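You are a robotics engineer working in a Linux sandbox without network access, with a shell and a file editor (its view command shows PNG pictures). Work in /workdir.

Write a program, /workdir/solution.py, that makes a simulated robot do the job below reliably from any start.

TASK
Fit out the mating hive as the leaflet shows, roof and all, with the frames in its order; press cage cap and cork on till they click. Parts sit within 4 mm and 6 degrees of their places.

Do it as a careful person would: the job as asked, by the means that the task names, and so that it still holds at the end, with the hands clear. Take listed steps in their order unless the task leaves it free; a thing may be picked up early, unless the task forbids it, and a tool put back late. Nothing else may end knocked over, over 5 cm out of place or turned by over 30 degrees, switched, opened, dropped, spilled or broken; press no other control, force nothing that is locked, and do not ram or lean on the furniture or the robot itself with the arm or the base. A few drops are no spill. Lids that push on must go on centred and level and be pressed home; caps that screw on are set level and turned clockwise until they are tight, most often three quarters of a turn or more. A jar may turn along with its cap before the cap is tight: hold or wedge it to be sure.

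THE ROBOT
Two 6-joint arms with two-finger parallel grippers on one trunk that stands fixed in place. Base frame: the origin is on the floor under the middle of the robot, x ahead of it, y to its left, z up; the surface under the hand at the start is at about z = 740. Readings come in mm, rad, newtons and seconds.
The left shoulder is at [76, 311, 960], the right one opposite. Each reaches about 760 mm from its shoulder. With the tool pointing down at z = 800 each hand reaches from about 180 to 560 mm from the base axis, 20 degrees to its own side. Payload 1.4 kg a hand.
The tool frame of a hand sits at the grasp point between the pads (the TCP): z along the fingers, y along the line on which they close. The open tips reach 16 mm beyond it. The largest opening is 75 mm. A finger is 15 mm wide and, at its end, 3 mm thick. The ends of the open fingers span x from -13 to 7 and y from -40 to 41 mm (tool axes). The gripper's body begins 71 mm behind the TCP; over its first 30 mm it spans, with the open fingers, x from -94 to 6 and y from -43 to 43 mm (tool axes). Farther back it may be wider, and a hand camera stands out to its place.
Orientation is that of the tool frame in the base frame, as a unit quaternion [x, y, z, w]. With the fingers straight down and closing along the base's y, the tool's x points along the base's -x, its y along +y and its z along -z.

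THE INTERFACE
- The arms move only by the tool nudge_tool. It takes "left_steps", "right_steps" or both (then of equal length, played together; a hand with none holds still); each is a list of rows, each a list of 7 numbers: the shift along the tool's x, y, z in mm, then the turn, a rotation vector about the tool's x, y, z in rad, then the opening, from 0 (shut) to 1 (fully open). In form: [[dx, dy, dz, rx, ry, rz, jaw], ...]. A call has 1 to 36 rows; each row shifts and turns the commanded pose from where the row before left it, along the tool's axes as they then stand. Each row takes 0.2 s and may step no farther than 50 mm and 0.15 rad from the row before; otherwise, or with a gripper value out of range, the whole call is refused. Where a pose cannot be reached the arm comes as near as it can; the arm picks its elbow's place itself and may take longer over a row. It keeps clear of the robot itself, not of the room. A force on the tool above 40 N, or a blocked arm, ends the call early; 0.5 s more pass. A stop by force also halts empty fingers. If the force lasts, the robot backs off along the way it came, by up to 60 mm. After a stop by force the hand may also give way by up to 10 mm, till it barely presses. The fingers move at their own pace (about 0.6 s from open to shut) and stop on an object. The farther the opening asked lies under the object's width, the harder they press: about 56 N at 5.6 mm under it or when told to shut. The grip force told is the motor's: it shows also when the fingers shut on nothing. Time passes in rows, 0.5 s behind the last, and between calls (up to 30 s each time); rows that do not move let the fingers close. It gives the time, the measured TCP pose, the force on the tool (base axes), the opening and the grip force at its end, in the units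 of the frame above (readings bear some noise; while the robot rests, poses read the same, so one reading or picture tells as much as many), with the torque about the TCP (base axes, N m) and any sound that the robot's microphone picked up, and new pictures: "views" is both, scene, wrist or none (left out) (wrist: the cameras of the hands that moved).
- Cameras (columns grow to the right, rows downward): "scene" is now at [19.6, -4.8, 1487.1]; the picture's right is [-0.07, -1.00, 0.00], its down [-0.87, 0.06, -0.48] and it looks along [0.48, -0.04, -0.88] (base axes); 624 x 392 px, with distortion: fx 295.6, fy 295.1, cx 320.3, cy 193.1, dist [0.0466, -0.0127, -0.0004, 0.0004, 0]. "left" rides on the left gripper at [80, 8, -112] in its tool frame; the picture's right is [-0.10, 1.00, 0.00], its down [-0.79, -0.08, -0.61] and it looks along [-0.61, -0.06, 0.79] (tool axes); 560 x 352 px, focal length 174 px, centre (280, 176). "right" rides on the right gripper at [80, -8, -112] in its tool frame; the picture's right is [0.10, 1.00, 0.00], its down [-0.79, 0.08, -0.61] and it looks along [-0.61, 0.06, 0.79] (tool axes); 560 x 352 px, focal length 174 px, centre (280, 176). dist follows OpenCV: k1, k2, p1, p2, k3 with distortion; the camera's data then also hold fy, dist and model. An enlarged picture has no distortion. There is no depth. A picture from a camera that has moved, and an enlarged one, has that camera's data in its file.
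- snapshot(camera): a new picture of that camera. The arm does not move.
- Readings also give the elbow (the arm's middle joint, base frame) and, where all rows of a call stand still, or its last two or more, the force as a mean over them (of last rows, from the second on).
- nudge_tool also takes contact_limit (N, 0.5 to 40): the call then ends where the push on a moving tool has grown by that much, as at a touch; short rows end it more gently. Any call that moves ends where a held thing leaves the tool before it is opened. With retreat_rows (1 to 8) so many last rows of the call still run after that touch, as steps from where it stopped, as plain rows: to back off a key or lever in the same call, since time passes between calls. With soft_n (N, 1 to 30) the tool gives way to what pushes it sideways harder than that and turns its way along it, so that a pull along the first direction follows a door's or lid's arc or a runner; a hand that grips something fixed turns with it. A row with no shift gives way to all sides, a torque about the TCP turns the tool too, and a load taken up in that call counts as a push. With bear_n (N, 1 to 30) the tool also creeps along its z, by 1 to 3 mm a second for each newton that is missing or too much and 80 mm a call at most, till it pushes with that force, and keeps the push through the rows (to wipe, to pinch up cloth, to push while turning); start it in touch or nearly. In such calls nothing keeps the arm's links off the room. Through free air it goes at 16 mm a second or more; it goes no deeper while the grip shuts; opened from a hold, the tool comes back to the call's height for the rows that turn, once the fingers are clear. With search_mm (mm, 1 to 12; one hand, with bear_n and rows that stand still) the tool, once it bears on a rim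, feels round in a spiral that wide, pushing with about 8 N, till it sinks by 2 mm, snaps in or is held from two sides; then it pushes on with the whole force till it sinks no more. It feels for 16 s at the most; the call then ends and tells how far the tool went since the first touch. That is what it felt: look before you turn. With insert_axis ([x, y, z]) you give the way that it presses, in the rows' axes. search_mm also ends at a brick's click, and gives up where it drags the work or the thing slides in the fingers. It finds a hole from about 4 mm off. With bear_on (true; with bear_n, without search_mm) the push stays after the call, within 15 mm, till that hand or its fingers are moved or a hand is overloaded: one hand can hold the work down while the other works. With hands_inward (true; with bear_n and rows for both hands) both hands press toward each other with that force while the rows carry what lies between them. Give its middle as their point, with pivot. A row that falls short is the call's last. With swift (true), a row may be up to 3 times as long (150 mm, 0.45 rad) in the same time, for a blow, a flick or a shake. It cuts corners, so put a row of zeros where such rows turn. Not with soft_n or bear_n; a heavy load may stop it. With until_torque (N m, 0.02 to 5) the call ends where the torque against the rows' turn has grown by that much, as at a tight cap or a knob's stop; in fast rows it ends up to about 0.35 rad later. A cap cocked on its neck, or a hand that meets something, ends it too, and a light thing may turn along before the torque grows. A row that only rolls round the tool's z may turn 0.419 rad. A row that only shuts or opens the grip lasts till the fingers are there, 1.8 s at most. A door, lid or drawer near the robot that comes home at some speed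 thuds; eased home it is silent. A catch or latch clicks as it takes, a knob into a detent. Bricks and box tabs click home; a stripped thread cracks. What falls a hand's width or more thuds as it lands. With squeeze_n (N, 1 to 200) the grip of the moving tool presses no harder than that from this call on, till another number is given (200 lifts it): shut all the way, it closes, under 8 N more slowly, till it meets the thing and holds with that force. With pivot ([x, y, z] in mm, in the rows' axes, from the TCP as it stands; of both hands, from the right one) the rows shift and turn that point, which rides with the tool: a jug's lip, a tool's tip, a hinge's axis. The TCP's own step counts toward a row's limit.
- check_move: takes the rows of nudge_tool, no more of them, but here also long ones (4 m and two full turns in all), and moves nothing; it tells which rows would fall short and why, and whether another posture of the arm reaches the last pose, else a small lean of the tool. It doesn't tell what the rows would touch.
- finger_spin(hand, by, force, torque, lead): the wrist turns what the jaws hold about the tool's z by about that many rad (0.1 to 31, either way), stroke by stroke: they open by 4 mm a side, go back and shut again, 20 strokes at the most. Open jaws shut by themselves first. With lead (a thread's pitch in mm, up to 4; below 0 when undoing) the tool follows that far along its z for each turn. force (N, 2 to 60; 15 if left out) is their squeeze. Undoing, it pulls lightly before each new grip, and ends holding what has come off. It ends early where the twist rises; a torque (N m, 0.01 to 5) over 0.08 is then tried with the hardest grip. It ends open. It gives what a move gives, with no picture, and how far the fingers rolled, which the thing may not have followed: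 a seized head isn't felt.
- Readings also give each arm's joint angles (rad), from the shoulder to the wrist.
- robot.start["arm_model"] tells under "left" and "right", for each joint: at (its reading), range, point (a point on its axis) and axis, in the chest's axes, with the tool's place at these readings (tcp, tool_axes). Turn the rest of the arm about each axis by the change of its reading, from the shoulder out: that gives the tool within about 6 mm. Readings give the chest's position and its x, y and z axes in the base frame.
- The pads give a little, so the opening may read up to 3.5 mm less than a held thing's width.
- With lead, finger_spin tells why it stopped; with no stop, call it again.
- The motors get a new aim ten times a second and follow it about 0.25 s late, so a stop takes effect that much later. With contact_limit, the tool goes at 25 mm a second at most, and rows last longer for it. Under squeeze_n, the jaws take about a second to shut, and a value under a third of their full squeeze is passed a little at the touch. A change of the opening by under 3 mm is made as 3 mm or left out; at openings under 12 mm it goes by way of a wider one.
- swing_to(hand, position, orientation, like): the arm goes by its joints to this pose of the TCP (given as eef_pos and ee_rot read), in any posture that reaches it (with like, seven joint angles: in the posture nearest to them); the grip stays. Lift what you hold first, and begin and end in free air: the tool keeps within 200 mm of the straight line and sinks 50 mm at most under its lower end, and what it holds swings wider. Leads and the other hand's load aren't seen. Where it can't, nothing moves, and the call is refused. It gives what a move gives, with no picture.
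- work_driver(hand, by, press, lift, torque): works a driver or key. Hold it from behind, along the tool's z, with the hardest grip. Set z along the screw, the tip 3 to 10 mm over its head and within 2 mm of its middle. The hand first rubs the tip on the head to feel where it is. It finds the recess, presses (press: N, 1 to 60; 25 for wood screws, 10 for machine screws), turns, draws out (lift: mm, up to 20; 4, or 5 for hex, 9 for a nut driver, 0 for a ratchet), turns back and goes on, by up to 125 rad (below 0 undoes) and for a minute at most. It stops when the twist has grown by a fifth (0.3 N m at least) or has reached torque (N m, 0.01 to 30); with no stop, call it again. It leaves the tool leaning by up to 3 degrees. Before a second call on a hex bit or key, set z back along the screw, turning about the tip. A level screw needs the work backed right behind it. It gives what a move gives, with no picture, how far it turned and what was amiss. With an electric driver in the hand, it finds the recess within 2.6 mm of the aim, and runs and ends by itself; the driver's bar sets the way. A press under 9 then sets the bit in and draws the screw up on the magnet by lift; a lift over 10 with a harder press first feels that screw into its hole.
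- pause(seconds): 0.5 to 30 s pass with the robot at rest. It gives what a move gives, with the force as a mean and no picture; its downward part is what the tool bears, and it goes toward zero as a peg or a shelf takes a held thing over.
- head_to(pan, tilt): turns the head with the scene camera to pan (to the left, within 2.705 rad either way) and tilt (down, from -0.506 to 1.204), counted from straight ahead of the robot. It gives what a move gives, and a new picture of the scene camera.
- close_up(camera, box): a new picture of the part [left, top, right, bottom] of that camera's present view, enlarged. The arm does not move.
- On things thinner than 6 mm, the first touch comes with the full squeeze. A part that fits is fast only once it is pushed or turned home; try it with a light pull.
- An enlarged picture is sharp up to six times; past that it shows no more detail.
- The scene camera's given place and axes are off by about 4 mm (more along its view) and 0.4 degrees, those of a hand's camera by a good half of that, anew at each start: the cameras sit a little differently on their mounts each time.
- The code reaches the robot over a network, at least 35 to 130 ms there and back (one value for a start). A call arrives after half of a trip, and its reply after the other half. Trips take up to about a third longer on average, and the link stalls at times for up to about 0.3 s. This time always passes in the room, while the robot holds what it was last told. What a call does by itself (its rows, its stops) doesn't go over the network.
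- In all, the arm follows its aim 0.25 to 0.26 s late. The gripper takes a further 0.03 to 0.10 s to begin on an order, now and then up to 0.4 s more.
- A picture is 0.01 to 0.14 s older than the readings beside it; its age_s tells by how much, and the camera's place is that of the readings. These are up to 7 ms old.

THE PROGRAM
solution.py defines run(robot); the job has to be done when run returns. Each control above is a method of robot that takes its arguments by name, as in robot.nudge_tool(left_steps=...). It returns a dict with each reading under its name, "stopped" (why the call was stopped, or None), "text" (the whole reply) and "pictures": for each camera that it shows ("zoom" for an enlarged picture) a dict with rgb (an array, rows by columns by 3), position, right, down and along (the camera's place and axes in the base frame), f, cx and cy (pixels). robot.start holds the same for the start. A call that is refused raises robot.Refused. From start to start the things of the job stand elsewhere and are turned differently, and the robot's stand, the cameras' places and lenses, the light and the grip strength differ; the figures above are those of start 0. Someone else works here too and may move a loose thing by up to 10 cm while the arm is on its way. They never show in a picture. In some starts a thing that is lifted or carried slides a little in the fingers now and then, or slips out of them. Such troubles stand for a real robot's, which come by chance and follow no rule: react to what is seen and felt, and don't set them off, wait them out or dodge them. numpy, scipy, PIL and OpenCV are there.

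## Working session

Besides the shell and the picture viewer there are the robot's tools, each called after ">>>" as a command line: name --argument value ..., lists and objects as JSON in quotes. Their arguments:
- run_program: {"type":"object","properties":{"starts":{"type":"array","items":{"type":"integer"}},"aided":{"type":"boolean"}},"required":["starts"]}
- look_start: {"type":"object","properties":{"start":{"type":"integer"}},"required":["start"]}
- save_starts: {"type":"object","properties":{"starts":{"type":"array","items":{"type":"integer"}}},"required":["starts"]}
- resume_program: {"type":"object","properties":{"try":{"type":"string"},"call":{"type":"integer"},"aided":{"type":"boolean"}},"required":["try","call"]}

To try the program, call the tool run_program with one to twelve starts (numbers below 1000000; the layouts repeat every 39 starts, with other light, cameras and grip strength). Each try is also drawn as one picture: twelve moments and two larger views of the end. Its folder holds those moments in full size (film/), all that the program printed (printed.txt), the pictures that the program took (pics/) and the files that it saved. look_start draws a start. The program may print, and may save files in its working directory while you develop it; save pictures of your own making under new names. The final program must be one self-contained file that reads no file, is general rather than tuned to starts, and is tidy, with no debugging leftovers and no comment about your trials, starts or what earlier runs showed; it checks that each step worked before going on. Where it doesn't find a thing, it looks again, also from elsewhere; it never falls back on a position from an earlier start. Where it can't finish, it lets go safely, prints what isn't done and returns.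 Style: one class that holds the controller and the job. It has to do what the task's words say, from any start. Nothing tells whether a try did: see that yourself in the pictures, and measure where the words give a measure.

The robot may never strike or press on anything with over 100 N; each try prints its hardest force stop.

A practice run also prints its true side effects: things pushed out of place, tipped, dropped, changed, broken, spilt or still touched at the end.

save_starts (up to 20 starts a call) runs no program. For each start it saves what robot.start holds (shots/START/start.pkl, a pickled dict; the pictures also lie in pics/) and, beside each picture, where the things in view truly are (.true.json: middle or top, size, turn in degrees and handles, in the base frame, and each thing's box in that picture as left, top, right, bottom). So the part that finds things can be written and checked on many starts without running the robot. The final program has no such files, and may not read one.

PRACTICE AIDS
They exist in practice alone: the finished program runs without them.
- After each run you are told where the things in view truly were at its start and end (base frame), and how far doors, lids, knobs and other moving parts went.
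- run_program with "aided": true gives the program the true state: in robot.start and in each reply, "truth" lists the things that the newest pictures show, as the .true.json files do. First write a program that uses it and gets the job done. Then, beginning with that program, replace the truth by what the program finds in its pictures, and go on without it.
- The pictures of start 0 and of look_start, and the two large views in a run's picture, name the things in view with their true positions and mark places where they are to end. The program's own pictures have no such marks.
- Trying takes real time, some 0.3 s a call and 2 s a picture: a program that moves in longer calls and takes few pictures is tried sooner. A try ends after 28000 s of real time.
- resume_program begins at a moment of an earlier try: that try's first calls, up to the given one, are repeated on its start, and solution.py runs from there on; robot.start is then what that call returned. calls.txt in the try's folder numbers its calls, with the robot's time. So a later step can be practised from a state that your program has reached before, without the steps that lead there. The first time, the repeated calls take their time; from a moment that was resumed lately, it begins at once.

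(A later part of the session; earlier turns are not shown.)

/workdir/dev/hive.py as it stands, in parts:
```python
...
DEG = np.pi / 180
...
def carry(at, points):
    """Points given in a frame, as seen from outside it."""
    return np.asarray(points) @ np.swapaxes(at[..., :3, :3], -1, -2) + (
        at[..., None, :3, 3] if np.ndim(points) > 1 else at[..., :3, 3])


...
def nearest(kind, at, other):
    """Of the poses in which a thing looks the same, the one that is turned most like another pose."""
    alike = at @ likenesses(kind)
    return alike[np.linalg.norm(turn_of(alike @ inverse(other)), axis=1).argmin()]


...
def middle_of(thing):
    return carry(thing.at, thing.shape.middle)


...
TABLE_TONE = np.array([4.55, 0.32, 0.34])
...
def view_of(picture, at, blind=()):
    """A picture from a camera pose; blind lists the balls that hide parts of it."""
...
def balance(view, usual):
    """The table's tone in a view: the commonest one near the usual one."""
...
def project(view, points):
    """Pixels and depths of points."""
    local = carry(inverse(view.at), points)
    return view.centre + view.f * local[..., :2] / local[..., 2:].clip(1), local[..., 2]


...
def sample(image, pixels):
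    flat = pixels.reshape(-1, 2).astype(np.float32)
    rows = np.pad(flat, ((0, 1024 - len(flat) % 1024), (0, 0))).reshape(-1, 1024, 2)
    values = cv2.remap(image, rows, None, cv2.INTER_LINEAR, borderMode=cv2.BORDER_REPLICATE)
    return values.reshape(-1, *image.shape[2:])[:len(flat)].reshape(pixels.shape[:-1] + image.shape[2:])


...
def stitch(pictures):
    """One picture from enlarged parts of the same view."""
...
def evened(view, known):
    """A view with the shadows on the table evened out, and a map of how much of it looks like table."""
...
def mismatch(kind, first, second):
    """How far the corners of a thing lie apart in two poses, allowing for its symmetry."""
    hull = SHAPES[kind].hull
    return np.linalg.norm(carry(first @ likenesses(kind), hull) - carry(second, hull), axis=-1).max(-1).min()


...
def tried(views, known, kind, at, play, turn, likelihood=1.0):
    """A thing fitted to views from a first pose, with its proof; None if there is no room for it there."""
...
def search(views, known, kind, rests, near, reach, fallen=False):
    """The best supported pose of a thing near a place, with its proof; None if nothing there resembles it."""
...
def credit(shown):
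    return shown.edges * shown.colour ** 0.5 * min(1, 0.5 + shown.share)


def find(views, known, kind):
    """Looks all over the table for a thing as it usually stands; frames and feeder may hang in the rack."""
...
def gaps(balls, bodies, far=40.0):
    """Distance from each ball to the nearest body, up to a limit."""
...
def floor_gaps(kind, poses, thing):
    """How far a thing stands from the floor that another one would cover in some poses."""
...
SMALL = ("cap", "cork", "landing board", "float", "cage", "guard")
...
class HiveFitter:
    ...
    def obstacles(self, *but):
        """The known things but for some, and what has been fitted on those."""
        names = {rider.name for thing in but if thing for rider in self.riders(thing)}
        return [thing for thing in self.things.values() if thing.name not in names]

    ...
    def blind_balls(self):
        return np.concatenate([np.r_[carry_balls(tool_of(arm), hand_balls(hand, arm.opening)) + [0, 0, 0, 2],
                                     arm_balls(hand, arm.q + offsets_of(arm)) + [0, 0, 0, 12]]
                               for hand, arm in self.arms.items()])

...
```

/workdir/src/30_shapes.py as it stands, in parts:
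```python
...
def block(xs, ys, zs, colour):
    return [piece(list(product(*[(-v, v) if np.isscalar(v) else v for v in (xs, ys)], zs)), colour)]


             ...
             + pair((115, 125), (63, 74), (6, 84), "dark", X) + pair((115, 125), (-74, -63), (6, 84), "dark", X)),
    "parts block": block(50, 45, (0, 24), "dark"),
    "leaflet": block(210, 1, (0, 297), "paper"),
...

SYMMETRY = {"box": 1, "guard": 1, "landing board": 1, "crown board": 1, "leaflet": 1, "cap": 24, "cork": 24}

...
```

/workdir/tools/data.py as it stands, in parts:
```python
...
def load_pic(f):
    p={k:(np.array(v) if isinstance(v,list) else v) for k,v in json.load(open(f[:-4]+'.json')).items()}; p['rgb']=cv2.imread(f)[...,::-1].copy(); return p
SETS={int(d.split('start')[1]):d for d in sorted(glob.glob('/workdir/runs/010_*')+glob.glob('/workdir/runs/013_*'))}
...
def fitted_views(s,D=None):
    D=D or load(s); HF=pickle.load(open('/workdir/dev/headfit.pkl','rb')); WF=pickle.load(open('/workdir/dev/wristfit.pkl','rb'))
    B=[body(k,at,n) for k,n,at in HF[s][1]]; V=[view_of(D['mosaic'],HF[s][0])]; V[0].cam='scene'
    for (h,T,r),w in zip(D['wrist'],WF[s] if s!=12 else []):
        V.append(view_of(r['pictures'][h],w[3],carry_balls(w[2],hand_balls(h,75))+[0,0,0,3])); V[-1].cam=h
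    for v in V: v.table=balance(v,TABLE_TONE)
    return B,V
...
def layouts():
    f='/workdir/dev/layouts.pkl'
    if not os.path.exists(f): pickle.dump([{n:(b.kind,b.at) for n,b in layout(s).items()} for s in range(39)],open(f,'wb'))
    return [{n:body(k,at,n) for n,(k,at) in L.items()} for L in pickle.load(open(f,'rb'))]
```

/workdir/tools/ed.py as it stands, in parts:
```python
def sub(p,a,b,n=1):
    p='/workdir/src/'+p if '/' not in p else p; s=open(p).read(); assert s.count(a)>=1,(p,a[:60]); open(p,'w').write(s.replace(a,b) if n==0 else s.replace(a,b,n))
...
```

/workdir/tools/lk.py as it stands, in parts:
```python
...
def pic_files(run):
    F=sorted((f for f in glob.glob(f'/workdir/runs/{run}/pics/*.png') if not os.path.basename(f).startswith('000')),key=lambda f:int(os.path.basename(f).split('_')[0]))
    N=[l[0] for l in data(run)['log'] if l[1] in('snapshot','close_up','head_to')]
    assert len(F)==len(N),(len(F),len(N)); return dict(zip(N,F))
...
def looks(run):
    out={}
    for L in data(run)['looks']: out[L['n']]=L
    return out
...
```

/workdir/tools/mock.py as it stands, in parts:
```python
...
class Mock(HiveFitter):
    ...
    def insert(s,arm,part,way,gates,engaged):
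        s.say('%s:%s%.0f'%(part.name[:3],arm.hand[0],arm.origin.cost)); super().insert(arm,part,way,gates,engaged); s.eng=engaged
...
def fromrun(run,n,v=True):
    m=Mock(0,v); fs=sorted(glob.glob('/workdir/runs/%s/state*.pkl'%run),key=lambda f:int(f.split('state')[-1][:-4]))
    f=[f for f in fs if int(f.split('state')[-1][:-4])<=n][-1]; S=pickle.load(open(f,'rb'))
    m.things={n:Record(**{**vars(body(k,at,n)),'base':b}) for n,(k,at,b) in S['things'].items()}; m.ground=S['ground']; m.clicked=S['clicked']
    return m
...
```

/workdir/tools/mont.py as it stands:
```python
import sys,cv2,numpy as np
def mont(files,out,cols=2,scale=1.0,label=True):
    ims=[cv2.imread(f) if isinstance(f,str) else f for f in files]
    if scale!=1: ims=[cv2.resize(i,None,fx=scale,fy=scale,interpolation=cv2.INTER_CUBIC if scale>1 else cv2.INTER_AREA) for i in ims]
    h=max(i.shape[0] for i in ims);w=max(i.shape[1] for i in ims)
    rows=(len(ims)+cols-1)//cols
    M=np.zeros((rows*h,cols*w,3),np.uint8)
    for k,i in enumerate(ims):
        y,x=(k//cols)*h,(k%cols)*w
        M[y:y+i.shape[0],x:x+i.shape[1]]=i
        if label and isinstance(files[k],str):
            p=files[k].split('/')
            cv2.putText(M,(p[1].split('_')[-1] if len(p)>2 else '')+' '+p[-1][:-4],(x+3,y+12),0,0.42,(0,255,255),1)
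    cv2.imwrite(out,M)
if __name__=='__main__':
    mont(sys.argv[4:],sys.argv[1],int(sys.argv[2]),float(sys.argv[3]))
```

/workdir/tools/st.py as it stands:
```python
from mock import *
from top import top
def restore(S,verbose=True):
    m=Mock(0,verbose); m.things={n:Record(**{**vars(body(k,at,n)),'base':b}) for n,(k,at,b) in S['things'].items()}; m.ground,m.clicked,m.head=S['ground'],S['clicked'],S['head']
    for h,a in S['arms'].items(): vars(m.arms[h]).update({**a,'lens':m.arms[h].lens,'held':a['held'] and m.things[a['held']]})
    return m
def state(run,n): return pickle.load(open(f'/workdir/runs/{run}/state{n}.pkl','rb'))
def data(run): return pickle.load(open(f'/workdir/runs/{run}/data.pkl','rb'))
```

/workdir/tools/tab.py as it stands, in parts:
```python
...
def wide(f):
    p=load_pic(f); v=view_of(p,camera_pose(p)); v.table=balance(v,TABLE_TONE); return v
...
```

View /tmp/m.png

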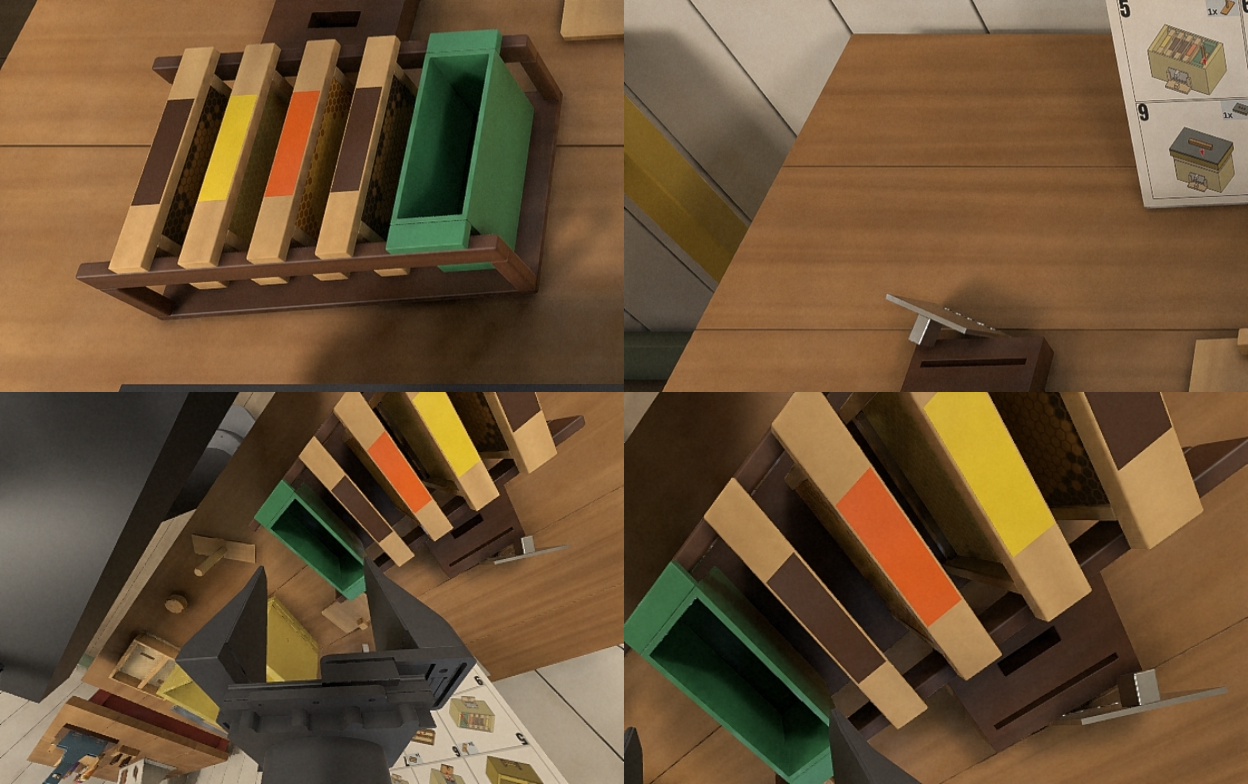

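```bash
cd /workdir; cat src/35_steps.py src/72_look.py; sed -n 1,40p src/70_robot.py
```

```text
# ---------------------------------------------------------------- the leaflet's steps

def step(name, base, place, way, gates, push=4, kind=None, sag=0, lag=5.5, play=4.5, guide=None):
    """A part and its seat on a base.

    way lists offsets from the seat, from where the part is let go outward. At a gate, given by its number
    on the way, a point of the part is about to enter something: the base, or first a guide. An offset may also
    hold a turn (degrees) about that point. push (N) brings the part home. A part that stays behind its aim by
    more than lag has caught on something. It may seem to sit beside its seat by play, which is small for
    the parts that nothing holds in place.
    """
    rows, point = np.array([np.r_[row, np.zeros(6 - len(row))] for row in way]), gates[min(gates)]
    mouth = rows[min(gates), :3]
    return Record(name=name, kind=kind or name, base=base, seat=pose(place, sag * DEG * X), gates=gates, push=push,
                  way=pose(place + rows[:, :3] + point, rows[:, 3:] * DEG) @ pose(-point), lag=lag, play=play,
                  guide=guide, outward=np.sign(mouth) * (np.abs(mouth) == np.abs(mouth).max()), depth=np.abs(mouth).max())


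def upward(*heights):
    return np.outer(heights, Z)


def frame_step(name, x, **options):
    return step(name, "box", (x, 0, 37), upward(0, 18, 103, 116), {1: 84 * Z, 2: 0 * Z}, **options)


CLICKING_PUSH = 31
STEPS = [
    # Their slots are tight, so these two go in by one corner, which finds the slot's walls before they are squared.
    step("landing board", "box", (0, -80.5, 6.4),
         [(0, 0, 0), (0.5, -30, 0.7), (2.5, -37, 1.5, 0, 0, 4), (-2.5, -37.5, 5.5, -12, 0, 4), (-2.5, -37.5, -3, -12, 0, 4),
          (-2.5, -48, -3, -12, 0, 4), (-2.5, -58, 0, -6, 0, 2), (0, -60, 24)], {5: 39.5 * Y + 9 * Z}, 5, sag=1.2, play=2.6),
    # The fingers that pick the guard up leave it leaning in the mouth of its guides; its handle takes it home.
    step("guard", "box", (0, -81, 26),
         [(0, 1.7, 27, 14, 0, 0), (0.5, 1.7, 30.5, 14, 0, 0), (3, 1.7, 35, 14, 9, 0), (-3.5, 1.7, 35.5, 14, 9, 0),
          (-3.5, 1.7, 48, 14, 9, 0), (-5, -10, 55, 14, 6, 0), (-5, -28, 63, 14, 3, 0)], {4: 0 * Z}, 10, lag=7.5),
    frame_step("foundation frame", -80.2),
    frame_step("brood frame", -45.8),
    frame_step("second brood frame", -9.3, kind="brood frame"),
    frame_step("honey frame", 25.1),
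    frame_step("feeder", 75, play=3),
    step("float", "feeder", (0, 0, 3.5), upward(9, 98, 112), {1: 0 * Z}, 0),
    step("crown board", "box", (0, 0, 135), upward(0, 6, 25), {1: 0 * Z}, 0, play=2.4),
    step("cage", "crown board", (*CAGE_SLOT, PLY - 56), upward(8, 63, 96), {1: 0 * Z}),
    step("cork", "crown board", (*CORK_HOLE, PLY - 8), upward(0, 15, 48), {1: 0 * Z}, CLICKING_PUSH, lag=6.3),
    step("cap", "cage", (0, 0, 65), upward(0, 15, 40), {1: 0 * Z}, CLICKING_PUSH, lag=6.3),
    step("roof", "box", (0, 0, 127), upward(0, 15, 45, 60), {1: 0 * Z, 2: 0 * Z}, guide="crown board")]
SEATS = {part.name: part.seat for part in STEPS}
RECHECKS = {"float": STEPS[2:7], "cap": STEPS[8:9], "roof": STEPS[:2]}  # what is looked over again after a step


def off_seat(kind, at, seat):
    """How a part lies off its seat, in the seat's axes: the shift of its middle, and its turn."""
    turns, middle = turn_of(inverse(seat @ likenesses(kind)) @ at), SHAPES[kind].middle
    best = np.linalg.norm(turns, axis=1).argmin()
    return carry(inverse(seat) @ at, middle) - middle, turns[best] * [1, 1, len(turns) < 3]



    # ------------------------------------------------------------ looking

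    def blind_balls(self):
        return np.concatenate([np.r_[carry_balls(tool_of(arm), hand_balls(hand, arm.opening)) + [0, 0, 0, 2],
                                     arm_balls(hand, arm.q + offsets_of(arm)) + [0, 0, 0, 12]]
                               for hand, arm in self.arms.items()])

    def hand_view(self, arm, focus=None):
        """A picture from a hand, enlarged around some points if they are given."""
        arm.lens.at = eye_of(arm)
        if focus is None:
            picture = self.order("snapshot", camera=arm.hand)["pictures"][arm.hand]
        else:
            picture = self.order("close_up", camera=arm.hand, box=box_around(arm.lens, focus, 1.5, 3.2))["pictures"]["zoom"]
        view = view_of(picture, eye_of(arm), self.blind_balls())
        view.table = arm.table = balance(view, arm.table)
        view.play, view.errors = eye_play(arm)
        return view

    def head_view(self, focus):
        """A picture from the head, enlarged around some points."""
        picture = self.order("close_up", camera="scene", box=box_around(self.head, focus, 2, 6))["pictures"]["zoom"]
        view = view_of(picture, self.head.at, self.blind_balls())
        view.table = balance(view, self.head.table)
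        view.play = freedoms(view.at, [3, 3, 2, 0.15 * DEG, 0.15 * DEG, 0.15 * DEG])
        return view

    def stereo(self, arm, tool):
        """How well (0 to 1) the head would tell the place of a hand's load along the sight of that hand's camera."""
        points = carry(tool @ arm.grip, arm.held.shape.edges[:, :2].mean(1))
        blind = np.r_[carry_balls(tool, hand_balls(arm.hand, arm.opening)),
                      arm_balls(arm.hand, solve(arm.hand, tool)[0]) + [0, 0, 0, 12]]
        share = visible(Record(**{**vars(self.head), "blind": blind}), self.obstacles(arm.held), points).mean()
        return share * np.linalg.norm(np.cross(unit(points.mean(0) - self.head.at[:3, 3]), tool[:3, :3] @ CAMERA_SIGHT))

    def show(self, arm, near, base):
        """Holds a load where the head sees it well, not far from a tool pose, and looks at it together with a base."""
        middle, marks = carry(near @ arm.grip, arm.held.shape.middle), carry(base.at, base.shape.edges[:, :2].mean(1))
        tools = (pose(middle + self.dice.uniform((-70, -70, 0), (70, 70, 90), (1500, 3)))
                 @ spin(Z, self.dice.uniform(-1.8, 1.8, 1500)) @ pose(turn=0.3 * self.dice.normal(size=(1500, 3)))
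                 @ pose(-middle) @ near)
        postures, room = solve(arm.hand, tools)

        def merit(k):
            shown = in_sight(Record(**{**vars(arm.lens), "at": tools[k] @ arm.mount}), marks).mean()
            detour = span(arm.hand, postures[k], solve(arm.hand, near)[0])
            return self.stereo(arm, tools[k]).clip(max=0.6) + 0.5 * min(shown, 0.8) - detour / 2500

        some = np.flatnonzero(room > 0.15)[:400]
        some = some[self.clearance(arm, postures[some]) > 22][:150] if len(some) else some
        if len(some):
            self.travel(arm, tools[max(some, key=merit)])
            self.sight(arm, base, with_head=True)

    def showing(self, views):
        """The things of which the views should show something, the sharpest first."""
        things, finest = [thing for thing in self.obstacles() if thing.kind != "leaflet"], {}
        marks = [carry(thing.at, thing.shape.edges[:, :2].mean(1)) for thing in things]
        points, owners = np.concatenate(marks), np.repeat(np.arange(len(things)), list(map(len, marks)))
        for view in views:
            grain = np.linalg.norm(points - view.at[:3, 3], axis=1) / view.f
            for k in np.flatnonzero(visible(view, things, points) & (grain < 2.5)):
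                finest[owners[k]] = min(finest.get(owners[k], np.inf), grain[k])
        return [things[number] for number in sorted(finest, key=finest.get)]

    def match(self, views, wanted, carrier, unsure, loose, width, depth):
        """Fits the views' cameras and the wanted things to each other; the first view is the carrier's.

        An unsure thing may have slid, and if loose it may also be tilted or raised. The carrier's load may have slid
        in the fingers, along its camera's sight by depth. width widens all that. What the views don't bear out stays as it was known.
        """
        held = carrier and carrier.held
        load = self.riders(held) if held else []
        play = [([view, *load * (view is views[0])], view.play) for view in views]
        for thing in wanted:
            radius, slides = np.linalg.norm(thing.shape.half), not thing.base or thing.kind == "crown board"
            if thing is held:
                along_sight = tool_of(carrier) @ frame_of((0, 0, 0), Y, CAMERA_SIGHT)
                twists = width * freedoms(along_sight, [2.5, 1.2, depth, 1.5 * DEG, 4 * DEG, 1.5 * DEG])
            elif thing is unsure and loose:
                twists = in_the_air(thing, 2.5 * width, width * min(2.5 / radius, 0.06))[1]
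            else:
                spread = (1 + 1.5 * slides) * width if thing is unsure else 0.4 + 0.4 * slides + slides * bool(thing.base)
                twists = on_table(thing, spread, spread / radius)[1]
            play.append((self.riders(thing), twists))
        before = [thing.at for thing in wanted]
        result = fit(views, self.obstacles(), wanted, play)
        for thing, at in zip(wanted, before):
            if support(result, thing) < 0.2 and not thing.base:
                self.shift(thing, at)
        return result

    def interpret(self, views, carrier=None, unsure=None, loose=False, guesses=(), depth=2.5):
        """Matches views in several ways, each from what was known, and keeps the best fit.

        guesses are other poses from which the unsure thing may have slid; they are given the benefit of the doubt.
        """
        chief = [thing for thing in (carrier and carrier.held, unsure) if thing]
        wanted = chief + [thing for thing in self.showing(views) if not among(thing, chief)][:8]
        members = [*views, *self.obstacles()]
        known, best = [member.at for member in members], None
        for guess, width in (*[(guess, 1) for guess in guesses], (None, 1), (None, 3)):
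            if width > 1 and best.merit > WELL_BORNE + 0.03:
                break
            for member, at in zip(members, known):
                member.at = at
            if guess is not None:
                self.shift(unsure, guess)
            if carrier:
                self.follow(carrier, carrier.first_grip)
            result = self.match(views, wanted, carrier, unsure, loose and guess is None, width, depth)
            result.merit = np.mean([support(result, thing) for thing in chief] or [support(result)]) + 0.04 * (guess is not None)
            if not best or result.merit > best.merit + 0.03:
                best, best.views, best.poses = result, views, [member.at for member in members]
        for member, at in zip(members, best.poses):
            member.at = at
        return best

    def look(self, arm, focus=None, with_head=False, **doubts):
        """Takes a picture from a hand and learns from it where the hand, its load and the things around are; gives the fit."""
        views = [self.hand_view(arm, focus)]
        if with_head:
            shown = [corners_of(thing) for thing in (arm.held, doubts.get("unsure")) if thing]
            views.append(self.head_view(np.concatenate(shown)))
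        gauged = arm.held and with_head and self.stereo(arm, tool_of(arm)) > FAIR_STEREO
        result = self.interpret(views, arm, depth=0.5 if arm.held and is_small(arm.held) and not gauged else 2.5, **doubts)
        if support(result) > 0.2:
            errors, arm.calibrated = views[0].errors, True
            arm.error = arm.error + errors @ result.amounts[:6]
            arm.doubt = arm.doubt - 0.9 * errors @ (np.eye(6) - result.covariance[:6, :6]) @ errors.T
        if arm.held:
            if support(result, arm.held) > 0.25:
                arm.grip = inverse(tool_of(arm)) @ arm.held.at
            if mismatch(arm.held.kind, arm.grip, arm.first_grip) > 8 or gauged and support(result, arm.held) > 0.33:
                arm.first_grip = arm.grip
            self.follow(arm, arm.grip)
        return result

    def sight(self, arm, thing, **options):
        """Looks at a thing that the hand is about to work on; it may have been moved meanwhile."""
        before = thing.at
        result = self.look(arm, unsure=thing, loose=not thing.base and not lies_firmly(thing), **options)
        if support(result, thing) < WELL_BORNE and not thing.base:
            views = [result.views[0], self.head_view(around(thing.at, 170))]
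            if max(self.refind(thing, views, 125), support(result, thing) - 0.05) < 0.22 and thing.kind != "box":
                self.forget(thing)
                raise RuntimeError(f"the {thing.name} is gone")
        if mismatch(thing.kind, thing.at, before) > 22:
            raise RuntimeError(f"the {thing.name} isn't where it was")

    def refind(self, thing, views, reach):
        """Searches views for a thing that has slid from its known place; gives how well its pose is then borne out."""
        others, centre = self.obstacles(thing), pose(middle_of(thing) * [1, 1, 0])
        rest = spin(Z, -heading(thing.at)) @ inverse(centre) @ thing.at
        known = credit(proof(views, self.obstacles(), thing))
        found = search(views, others, thing.kind, [rest], centre[:2, 3], (reach, reach))
        if found and credit(found.proof) > max(known + 0.08, 0.35):
            self.shift(thing, nearest(thing.kind, found.at, thing.at))
            return credit(found.proof)
        return known

    def face(self, points, needs, arms):
        """Brings the best of some hands to where its camera shows the neediest points; gives that arm."""
        options = [choose_viewpoint(arm, points, needs, self.obstacles(), self.lost.values(), self.dice) for arm in arms]
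        best = max(options, key=lambda option: option.merit)
        self.travel(best.arm, best.tool)
        return best.arm
# ---------------------------------------------------------------- the controller and the job

PARKING = {hand: pose((130, 560 * side, 1000), (0, np.pi, 0)) for hand, side in SIDE.items()}
OVERVIEW = np.array([(300, 640, TABLE), (300, -660, TABLE), (190, 0, TABLE), (800, 0, TABLE + 90)])
TABLE_SPOTS = np.array(list(product(np.arange(230, 830, 25), np.arange(-575.0, 576, 25))))
LARGE = ("box", "roof", "crown board", "leaflet", "foundation frame", "honey frame", "brood frame", "second brood frame",
         "rack", "feeder", "parts block")
SMALL = ("cap", "cork", "landing board", "float", "cage", "guard")
FAIR_STEREO = 0.3
PARTS = ("box", *(part.name for part in STEPS))
KINDS = {name: name for name in LARGE + SMALL} | {part.name: part.kind for part in STEPS}


class HiveFitter:
    """Keeps track of the arms and of the things on the table, and fits out the hive.

    A move that goes wrong raises RuntimeError; the job then frees its hands, looks again and plans anew.
    """

    def __init__(self, robot):
        self.robot = robot
        self.arms = {hand: new_arm(hand, robot.start) for hand in HANDS}
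        self.head = None
        self.things = {}
        self.lost = {}
        self.ground = None
        self.at_hand = None
        self.fetched = []
        self.rack_slid = False
        self.clicked = set()
        self.heard = ""
        self.dice = np.random.default_rng(0)
        grasps_of.cache_clear()
        strokes_of.cache_clear()

    def obstacles(self, *but):
        """The known things but for some, and what has been fitted on those."""
        names = {rider.name for thing in but if thing for rider in self.riders(thing)}
        return [thing for thing in self.things.values() if thing.name not in names]
```

```bash
cd /workdir/tools; export OMP_NUM_THREADS=1; cat data.py | head -60; cat > /tmp/d1.py <<'E'
import sys; sys.path.insert(0,'/workdir/tools')
from mock import *
out=[]
for k in range(39):
    W=layouts()[k]; L=W['leaflet']
    d={n:floor_gaps('leaflet',L.at[None],t)[0] for n,t in W.items() if n in SMALL}
    g={n:gaps(np.c_[middle_of(t)[None],[0]],[L],300.)[0] for n,t in W.items() if n in SMALL}
    n=min(g,key=g.get); out.append('%d:%s %.0f'%(k,n[:4],g[n]))
print(out)
m=fromrun('029_start9',83); print(m.things['leaflet'].at.round(2), layouts()[9]['leaflet'].at.round(2), middle_of(m.things['guard']))
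print(m.things['parts block'].at.round(2),layouts()[9]['parts block'].at.round(2))
E
python3 /tmp/d1.py
```

```text
import sys; sys.path[:0]=['/workdir/dev','/workdir/tools']
import pickle,glob,json,time,os
import hive
from hive import *
from mont import mont
np.set_printoptions(precision=2,suppress=True,linewidth=170)
KIND={'hive box':'box','mouse guard':'guard','frame feeder':'feeder','feeder float':'float','queen cage':'cage','cage cap':'cap','feed cork':'cork','hive roof':'roof','frame rack':'rack'}
def true_body(t):
    k=KIND.get(t['name'],t['name'])
    if k not in SHAPES: return None
    S=SHAPES[k]; R=spin(Z,t['yaw']*DEG)@spin(X,t['tilt']*DEG if k=='guard' else 0)
    at=pose(t['centre'])@R@pose(-S.middle)
    if k=='leaflet': return body(k,pose(np.r_[t['centre'][:2],740])@spin(Z,t['yaw']*DEG)@pose([0,-3.5,0],[-26.8*DEG,0,0]))
    if t['tilt']==0: at[2,3]=t['foot_top_z'][0]
    elif k=='guard' and t['tilt']==60: at[2,3]-=carry(at,S.hull)[:,2].min()-740
    return body(k,at)
def true_bodies(lists):
    out=[]
    for L in lists:
        for t in L or []:
            b=true_body(t)
            if b is None: continue
            if any(o.kind==b.kind and (b.kind!='brood frame' or np.linalg.norm(o.at[:3,3]-b.at[:3,3])<15) for o in out): continue
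            if any(o.kind==b.kind for o in out): b.name+=' 2'
            out.append(b)
    return out
def shots_truth(s): return [json.load(open(f))['things'] for f in glob.glob(f'/workdir/shots/{s%39}/pics/*.true.json')]
def load_pic(f):
    p={k:(np.array(v) if isinstance(v,list) else v) for k,v in json.load(open(f[:-4]+'.json')).items()}; p['rgb']=cv2.imread(f)[...,::-1].copy(); return p
SETS={int(d.split('start')[1]):d for d in sorted(glob.glob('/workdir/runs/010_*')+glob.glob('/workdir/runs/013_*'))}
def load(s):
    d=SETS[s]; f=d+'/data.pkl'; D=pickle.load(open(f,'rb')) if os.path.exists(f) else dict(wrist=[],scene=dict(truth=[]))
    D['mosaic']=stitch([load_pic(d+'/pics/%03d_zoom.png'%k) for k in range(4,10)])
    D['bodies']=true_bodies([D['scene']['truth']]+shots_truth(s)+[w[2]['truth'] for w in D['wrist']]+[D.get('leaf',{}).get('truth')])
    return D
def read(r,h):
    return pose(r[h+'_eef_pos'],Rotation.from_quat(r[h+'_ee_rot']).as_rotvec())
def diff(A,B): return np.r_[B[:3,3]-A[:3,3],turn_of(B@inverse(A))/DEG]
def draw(v,bodies,wanted=None,k=1,col=(255,255,0),crop=None):
    im=cv2.resize(v.image[...,::-1].clip(0,255).astype(np.uint8),None,fx=k,fy=k,interpolation=cv2.INTER_CUBIC)
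    if not bodies: return im
    px=(outline(v,bodies,wanted or bodies,300).pixels+0.5)*k-0.5
    for u in px.round().astype(int): im[u[1]:u[1]+1,u[0]:u[0]+1]=col
    if crop and len(px):
        lo=np.maximum(px.min(0)-crop,0).astype(int); hi=(px.max(0)+crop).astype(int); im=im[lo[1]:hi[1],lo[0]:hi[0]]
    return im
FLAT=lambda b,s=3,a=1.5:freedoms(pose(b.at[:3,3]),[s,s,0,0,0,a*DEG])
def fitted_views(s,D=None):
    D=D or load(s); HF=pickle.load(open('/workdir/dev/headfit.pkl','rb')); WF=pickle.load(open('/workdir/dev/wristfit.pkl','rb'))
    B=[body(k,at,n) for k,n,at in HF[s][1]]; V=[view_of(D['mosaic'],HF[s][0])]; V[0].cam='scene'
    for (h,T,r),w in zip(D['wrist'],WF[s] if s!=12 else []):
        V.append(view_of(r['pictures'][h],w[3],carry_balls(w[2],hand_balls(h,75))+[0,0,0,3])); V[-1].cam=h
    for v in V: v.table=balance(v,TABLE_TONE)
    return B,V
def rays_of(v,px): return unit(np.c_[(px-v.centre)/v.f,np.ones(len(px))])@v.at[:3,:3].T

def layout(s):
    B=true_bodies(shots_truth(s)) if s not in SETS else load(s)['bodies']
    W={b.name.replace('brood frame 2','second brood frame'):b for b in B}
    for n,b in W.items(): b.name=n
['0:cage 126', '1:cage 57', '2:cage 100', '3:cage 64', '4:land 128', '5:land 114', '6:guar 77', '7:land 121', '8:guar 109', '9:cage 85', '10:land 95', '11:guar 95', '12:guar 70', '13:land 135', '14:guar 118', '15:cork 54', '16:land 97', '17:land 122', '18:land 146', '19:land 73', '20:land 159', '21:land 132', '22:cork 104', '23:land 290', '24:cage 141', '25:cage 125', '26:land 90', '27:land 123', '28:guar 113', '29:cap 79', '30:guar 93', '31:land 153', '32:cage 85', '33:guar 113', '34:land 193', '35:cage 134', '36:land 117', '37:cage 164', '38:land 94']
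[[  0.06   0.89   0.45 671.26]
 [ -1.     0.05   0.03 143.13]
 [  0.    -0.45   0.89 740.45]
 [  0.    -0.    -0.     1.  ]] [[  0.05   0.89   0.45 668.63]
 [ -1.     0.05   0.02 140.95]
 [  0.    -0.45   0.89 740.  ]
 [  0.     0.     0.     1.  ]] [ 852.47 -160.89  780.47]
[[ -0.04  -1.     0.   434.05]
 [  1.    -0.04   0.   443.18]
 [  0.     0.     1.   740.  ]
 [ -0.    -0.     0.     1.  ]] [[  0.03   1.     0.   461.  ]
 [ -1.     0.03   0.   443.  ]
 [  0.     0.     1.   740.  ]
 [  0.     0.     0.     1.  ]]
```

```bash
cd /workdir/tools; export OMP_NUM_THREADS=1; cat > /tmp/d1.py <<'E'
import sys; sys.path.insert(0,'/workdir/tools')
from mock import *
ims=[]
for s in (2,7,14,26):
    B,V=fitted_views(s) if s in SETS else (None,None)
    if not B: continue
    b=[t for t in B if t.kind=='parts block'][0]; v=V[0]; tb=layouts()[s]['parts block']
    b.at=nearest('parts block',b.at,tb.at)
    g=np.indices((390,390)).reshape(2,-1).T/3-65
    P=carry(b.at,np.c_[g[:,1],-g[:,0],np.full(len(g),24)])
    im=sample(v.image,project(v,P)[0]).reshape(390,390,3)
    im=np.ascontiguousarray((im[...,::-1]*2).clip(0,255).astype(np.uint8))
    for k in range(-60,61,10): im[int((65-k)*3),:6]=255; im[:6,int((65+k)*3)]=255
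    ims.append(im)
print(list(SETS))
cv2.imwrite('/tmp/m.png',np.hstack(ims))
E
python3 /tmp/d1.py
```

```text
[0, 1, 10, 11, 2, 3, 4, 5, 6, 7, 8, 9, 12, 14, 15, 16, 20, 26, 29]
```

View /tmp/m.png

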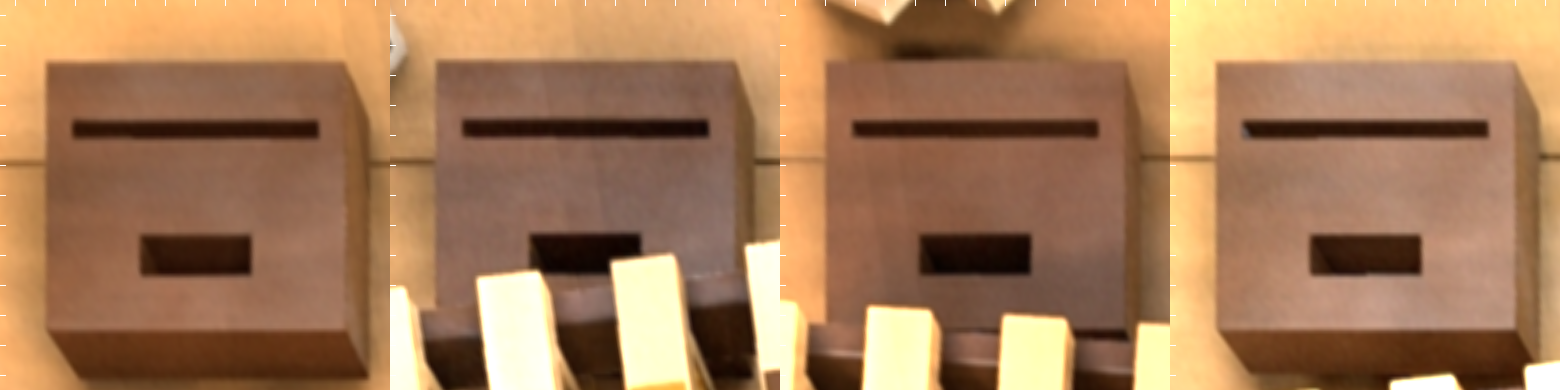

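```bash
cd /workdir/tools; cat rp.py; cat looks.py | head -40; cat ../dev/surv.py; sed -n 40,174p ../src/70_robot.py
```

```text
"replay of recorded looks with the present code"
from lk import *
KIND={'hive box':'box','mouse guard':'guard','frame feeder':'feeder','feeder float':'float','queen cage':'cage','cage cap':'cap','feed cork':'cork','hive roof':'roof','frame rack':'rack'}
class Replay(HiveFitter):
    def __init__(s,run,L):
        super().__init__(Fake); S=L['pre']; s.things=things_of(S); s.ground,s.clicked,s.head=S['ground'],set(S['clicked']),S['head']
        for h,a in S['arms'].items(): vars(s.arms[h]).update({'jump':JUMP,**a,'lens':s.arms[h].lens,'held':a['held'] and s.things[a['held']]})
        s.pics=[pic_of(run,L['n']-len(L['views'])+1+k) for k in range(len(L['views']))]; s.L=L
    def order(s,control,camera,**k): p=s.pics[camera=='scene']; return {'pictures':{'zoom':p,camera:p}}
    def go(s,**k):
        L=s.L; T=s.things
        return s.look(s.arms[L['hand']],None,len(s.pics)>1,unsure=T.get(L['unsure']),loose=bool(L['loose']),guesses=L['guesses'])
def true_of(L,th):
    c=[t for t in L['truth'] or [] if KIND.get(t['name'],t['name'])==th.kind]
    return min(c,key=lambda t:np.linalg.norm(t['centre']-middle_of(th))) if c else None
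def rel_err(m,L,a,b):
    ta,tb=true_of(L,a),true_of(L,b)
    if ta and tb: return (middle_of(a)-ta['centre'])-(middle_of(b)-tb['centre']),np.arccos(a.at[2,2].clip(-1,1))/DEG-ta['tilt']
if __name__=='__main__':
    hive.SWELLING=float(os.environ.get('SW',hive.SWELLING)); kinds=sys.argv[1].split(','); E={}
    for run in sys.argv[2:]:
        for n,L in looks(run).items():
            held=L['hand'] and L['pre']['arms'][L['hand']]['held']
            if not held or not L['unsure'] or not any(k in held for k in kinds): continue
            m=Replay(run,L); r=m.go(); a,b=m.things[held],m.things[L['unsure']]; e=rel_err(m,L,a,b)
            if e is None: continue
            E.setdefault((run,a.kind),[]).append(np.r_[e[0],e[1],support(r,a),support(r,b)])
            if os.environ.get('V'): print(run,n,held,'st%.2f'%m.stereo(m.arms[L['hand']],tool_of(m.arms[L['hand']])) if len(m.pics)>1 else '-',e[0].round(1),'%.0f'%e[1],'%.2f %.2f'%(support(r,a),support(r,b)))
    for k,v in E.items():
        v=np.array(v); print(k,len(v),'mean',v[:,:4].mean(0).round(1),'rms xy %.1f z %.1f tilt %.1f'%(np.sqrt((v[:,:2]**2).sum(1).mean()),np.sqrt((v[:,2]**2).mean()),np.sqrt((v[:,3]**2).mean())),'sup',v[:,4:].mean(0).round(2))
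from data import *
def looks_of(run):
    "recorded looks of a dev run, as views with the bodies as fitted then"
    D=pickle.load(open(f'/workdir/runs/{run}/data.pkl','rb')); files=sorted(f for f in glob.glob(f'/workdir/runs/{run}/pics/*.png') if not os.path.basename(f).startswith('000') and ('left' in f or 'right' in f))
    out=[]
    for L,f in zip(D['looks'],files):
        v=view_of(load_pic(f),L['at']); v.blind=L['blind']; v.table=L['table']; v.L=L; v.file=f
        v.bodies={n:body(k,at,n) for n,(k,at) in L['post'].items()}; out.append(v)
    return out
if __name__=='__main__':
    ims=[]
    for a in sys.argv[2:]:
        run,ns=a.split(':'); V={v.L['n']:v for v in looks_of(run)}
        for n in ns.split(','):
            v=V[int(n)]; B=list(v.bodies.values()); k=int(sys.argv[1])
            ims.append(draw(v,B,k=k)[(150-330//k)*k:(150+110//k+30)*k,(272-330//k)*k:(272+330//k)*k])
    mont(ims,'/tmp/m.png',2)
def run(robot): main(robot,lambda d:d.persist(d.survey))

    def riders(self, base):
        """A thing and all that has been fitted on it."""
        return [base] + [rider for thing in self.things.values() if thing.base == base.name for rider in self.riders(thing)]

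    def shift(self, thing, at):
        change = at @ inverse(thing.at)
        for rider in self.riders(thing):
            rider.at = change @ rider.at

    def follow(self, arm, grip):
        if arm.held:
            self.shift(arm.held, tool_of(arm) @ grip)

    def forget(self, thing):
        """Drops what was known of a thing; the arms keep off the place where it was last till it is found."""
        for rider in self.riders(thing):
            del self.things[rider.name]
            self.lost[rider.name] = heap_of(rider, self.obstacles())
            self.clicked.discard(rider.name)

    # ------------------------------------------------------------ moving

    def order(self, control, **arguments):
        """Calls one of the robot's controls and takes in the readings."""
        try:
            reply = getattr(self.robot, control)(**arguments)
        except self.robot.Refused as refusal:
            raise RuntimeError(f"{control} was refused: {refusal}") from refusal
        for hand, arm in self.arms.items():
            if hand + "_opening" in reply:
                note_posture(arm, joints_of(reply, hand))
                arm.opening = reply[hand + "_opening"]
                self.follow(arm, arm.grip)
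        self.heard += "".join(line for line in reply.get("text", "").splitlines() if line.startswith("heard"))
        return reply

    def swing(self, arm, aim):
        at = forward(arm.hand, aim)
        self.order("swing_to", hand=arm.hand, position=at[:3, 3].tolist(),
                   orientation=Rotation.from_matrix(at[:3, :3]).as_quat().tolist())
        arm.aim = aim

    def relax(self, arm):
        """Sets an arm's aim to where it is, so that it presses on nothing."""
        self.swing(arm, within_limits(arm.q + arm.sag))

    def nudge(self, arm, aims, **options):
        aims = within_limits(aims)
        rows = rows_through(forward(arm.hand, np.r_[[arm.aim], aims]), arm.jaw)
        arm.aim, arm.parked = aims[-1], False
        for first in range(0, len(rows), 36):
            reply = self.order("nudge_tool", **{arm.hand + "_steps": rows[first:first + 36]}, **options)
            if reply["stopped"] or "out of reach" in reply["text"]:
                arm.aim = arm.q
                self.relax(arm)
                raise RuntimeError(f"the {arm.hand} arm was {reply['stopped'] or 'short of its aim'}")

    def drive(self, arm, path, speed, loads=None):
        """Leads an arm along postures. loads gives the wrenches for tool poses in touch; in free air it learns its lag."""
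        start = arm.q
        path = paced(arm.hand, np.r_[[start], path - offsets_of(arm)], speed)
        aims, senses = aims_for(arm, path)
        if loads:
            path = np.r_[[start], path] + offsets_of(arm)
            aims += [give(arm.hand, q, wrench) for q, wrench in zip(path, loads(forward(arm.hand, path)))]
        self.nudge(arm, aims)
        if not loads:
            lag = (arm.aim - arm.q - arm.sag - senses * arm.slack) * (senses * (arm.q - start) > 0.03)
            arm.slack = (arm.slack + 0.1 * senses * lag).clip(0.5 * SLACK, 2 * SLACK)
            arm.sag = arm.sag + (0.5 if arm.held else 0.1) * lag

    def glide(self, arm, poses, speed=12, loads=None):
        """Leads the tool in straight lines through poses."""
        corners = [tool_of(arm), *poses]
        line = np.concatenate([between(a, b, np.linspace(0, 1, 7)[1:]) for a, b in zip(corners, corners[1:])])
        self.drive(arm, postures_for(arm, line), speed, loads)

    def settle(self, arm, goal, point, weights, within, tries=5):
        """Corrects the arm till a point on the tool is where the goal would put it."""
        for _ in range(tries):
            start, mend = arm.q, correction(arm, goal, point, weights)
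            if mend.miss < within:
                return
            self.nudge(arm, [(arm.aim + mend.aim) / 2, mend.aim])
            moved = (arm.q - start) * np.sign(mend.turns)
            arm.jump = np.where(moved > 0.001, np.maximum(JUMP, (arm.jump + moved - np.abs(mend.turns)) / 2), arm.jump)

    def clearance(self, arm, postures):
        """How far an arm and its load would stay, in each of some postures, from all that they must keep off."""
        own, tools = hand_balls(arm.hand, max(arm.opening, arm.jaw)), forward(arm.hand, postures)
        as_read = off_robot(carry_balls(forward(arm.hand, postures - offsets_of(arm)), own))
        if arm.held:
            own = np.r_[own, carry_balls(arm.grip, filling(arm.held.kind))]
        balls = np.concatenate([carry_balls(tools, own), arm_balls(arm.hand, postures)[..., 3:, :]], -2)
        margins = [gaps(balls, [*self.obstacles(arm.held), *self.lost.values()]).min(-1), over_table(balls),
                   off_robot(balls), as_read, (780 - np.abs(balls[..., 1]) - balls[..., 3]).min(-1)]
        if arm.held:
            margins.append(-10 - off_table(carry(tools @ arm.grip, [arm.held.shape.middle]), self.ground))
        return np.min(margins, axis=0)

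    def travel(self, arm, goal, opening=None):
        """Takes the tool through free air to a pose, the other arm out of its way."""
        if goal is not PARKING[arm.hand]:
            self.park(self.arms[OTHER[arm.hand]])
        arm.jaw = arm.jaw if opening is None else min(opening, FULL_OPENING)
        end, clearance = postures_for(arm, goal[None])[0], partial(self.clearance, arm)
        for _ in range(3):
            path = find_path(arm.hand, arm.q + offsets_of(arm), end, clearance, self.dice)
            if path is not None:
                return self.drive(arm, np.concatenate([np.linspace(a, b, 6)[1:] for a, b in zip(path, path[1:])]),
                                  26 if arm.held else 34)
            if not self.edge_away(arm):
                break
        raise RuntimeError(f"the {arm.hand} arm finds no way")

    def edge_away(self, arm):
        """Moves an arm a little, to where it has more room; tells whether there is such a place."""
        start = arm.q + offsets_of(arm)
        nearby = within_limits(arm.q + 0.05 * self.dice.normal(size=(500, 6)), 0.05) + offsets_of(arm)
        margins = self.clearance(arm, np.linspace(start, nearby, 4))
        best = margins.sum(0).argmax()
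        if margins[-1, best] < margins[0, best] + 2:
            return False
        self.drive(arm, nearby[[best]], 6, no_loads)
        return True

    def park(self, arm):
        if not arm.parked:
            self.travel(arm, PARKING[arm.hand])
            arm.parked = True

    def set_jaws(self, arm, opening):
        arm.jaw = min(opening, FULL_OPENING)
        self.nudge(arm, [arm.aim] * 2)
```

```bash
cd /workdir; export OMP_NUM_THREADS=1; python3 - <<'E'
import sys; sys.path[:0]=['/workdir/tools','/workdir']
from ed import *
sub('30_shapes.py','''    "parts block": block(50, 45, (0, 24), "dark"),''','''    "parts block": (block(50, 45, (0, 24), "dark") + block(41, (19, 25), (24, 24.1), "black")
                    + block(18.5, (-26.5, -13), (24, 24.1), "black")),''')
sub('30_shapes.py','''"leaflet": 1, "cap"''','''"leaflet": 1, "parts block": 1, "cap"''')
E
python3 build.py; cd tools; sed -n 1,25p lk.py; cat > /tmp/d1.py <<'E'
import sys; sys.path.insert(0,'/workdir/tools')
from mock import *
import lk
run='029_start9'; P='/workdir/runs/%s/pics/'%run
m=fromrun(run,39); L=lk.looks(run)
sharp=view_of(stitch([load_pic(P+'%03d_zoom.png'%k) for k in range(5,11)]),L[13]['pre']['head'].at,m.blind_balls()); sharp.table=balance(sharp,TABLE_TONE)
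v=L[14]['views'][0]; wide=view_of(load_pic(P+'014_left.png'),v.at,v.blind); zoom=view_of(load_pic(P+'015_zoom.png'),v.at,v.blind); wide.table=zoom.table=v.table
m.things.pop('guard',None); m.things.pop('parts block')
b=find([sharp],m.obstacles(),'parts block'); print(b.at[:3,3],credit(b.proof)); m.things['parts block']=b
T=layouts()[9]['guard']
for views in ([sharp],[sharp,wide,zoom]):
  for att in (rests_of,leanings):
    t=time.time(); f=search(views,m.obstacles(),'guard',att('guard'),b.at[:2,3],(90,90),True)
    print(len(views),att.__name__,f and (credit(f.proof),vars(f.proof),mismatch('guard',f.at,T.at)),time.time()-t)
  f=tried([evened(v,m.obstacles()) for v in views],m.obstacles(),'guard',T.at,in_the_air,10*DEG); print('true',f and (credit(f.proof),vars(f.proof),mismatch('guard',f.at,T.at)))
E
python3 /tmp/d1.py
```

```text
"lk.py k run:n,n ... : recorded looks with the fitted outlines (k = enlargement; negative = no outlines)"
from st import *
@cache
def pic_files(run):
    F=sorted((f for f in glob.glob(f'/workdir/runs/{run}/pics/*.png') if not os.path.basename(f).startswith('000')),key=lambda f:int(os.path.basename(f).split('_')[0]))
    N=[l[0] for l in data(run)['log'] if l[1] in('snapshot','close_up','head_to')]
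    assert len(F)==len(N),(len(F),len(N)); return dict(zip(N,F))
def pic_of(run,n): return load_pic(pic_files(run)[n])
def looks(run):
    out={}
    for L in data(run)['looks']: out[L['n']]=L
    return out
def views_of(run,L):
    V=L['views']
    for k,v in enumerate(V):
        p=pic_of(run,L['n']-len(V)+1+k); v.image=view_of(p,v.at).image; v.raw=p['rgb']
    return V
def things_of(S): return {n:Record(**{**vars(body(k,at,n)),'base':b}) for n,(k,at,b) in S['things'].items()}
if __name__=='__main__':
    ims=[]; k=float(sys.argv[1])
    for a in sys.argv[2:]:
        run,ns=a.split(':'); LL=looks(run)
        for n in ns.split(','):
            L=LL[int(n)]
            for v in views_of(run,L): v.image=v.raw.astype(np.float32); ims.append(draw(v,list(things_of(L['post']).values()) if k>0 else [],k=abs(k)))Traceback (most recent call last):
  File "/tmp/d1.py", line 6, in <module>
    sharp=view_of(stitch([load_pic(P+'%03d_zoom.png'%k) for k in range(5,11)]),L[13]['pre']['head'].at,m.blind_balls()); sharp.table=balance(sharp,TABLE_TONE)
                                                                               ~^^^^
KeyError: 13
```

```bash
cd /workdir/tools; export OMP_NUM_THREADS=1; python3 - <<'E'
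import lk
print(list(lk.looks('029_start9'))[:6], {k:v.split('/')[-1] for k,v in list(lk.pic_files('029_start9').items())[:12]})
E
sed -i "s/L\[13\]/L[12]/; s/L\[14\]/L[12]/" /tmp/d1.py; python3 /tmp/d1.py
```

```text
[11, 12, 16, 17, 20, 23] {3: '004_scene.png', 4: '005_zoom.png', 5: '006_zoom.png', 6: '007_zoom.png', 7: '008_zoom.png', 8: '009_zoom.png', 9: '010_zoom.png', 11: '013_left.png', 12: '014_left.png', 13: '015_zoom.png', 16: '019_right.png', 17: '020_right.png'}Traceback (most recent call last):
  File "/tmp/d1.py", line 8, in <module>
    m.things.pop('guard',None); m.things.pop('parts block')
                                ~~~~~~~~~~~~^^^^^^^^^^^^^^^
KeyError: 'parts block'
```

```bash
cd /workdir/tools; export OMP_NUM_THREADS=1; sed -i "s/fromrun(run,39)/fromrun(run,83)/" /tmp/d1.py; python3 /tmp/d1.py
```

```text
[455.37 445.24 740.  ] 0.7891635156562563
1 rests_of (np.float64(0.3961088794829575), {'edges': np.float64(0.4432239777018261), 'colour': np.float64(0.7986981197017186), 'share': np.float64(0.7866666666666666)}, np.float64(67.25929140765923)) 2.143523931503296
1 leanings (np.float64(0.5340842037318406), {'edges': np.float64(0.5759326943472796), 'colour': np.float64(0.8599555434676059), 'share': np.float64(1.0)}, np.float64(57.318588184788155)) 7.603740453720093
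true (np.float64(0.6426278318780424), {'edges': np.float64(0.6739207117399103), 'colour': np.float64(0.9092879875020914), 'share': np.float64(0.9733333333333334)}, np.float64(6.695665838036337))
3 rests_of (np.float64(0.34726232732719114), {'edges': np.float64(0.39271488854200237), 'colour': np.float64(0.8367719697457295), 'share': np.float64(0.4666666666666667)}, np.float64(211.37716957228955)) 9.69725489616394
3 leanings (np.float64(0.5655559333349205), {'edges': np.float64(0.5905113452595114), 'colour': np.float64(0.9172646020696595), 'share': np.float64(0.9733333333333334)}, np.float64(6.438438743543266)) 28.448119163513184
true (np.float64(0.666350053212263), {'edges': np.float64(0.6944507402903553), 'colour': np.float64(0.9207081405983564), 'share': np.float64(0.9733333333333334)}, np.float64(6.278704126179696))
```

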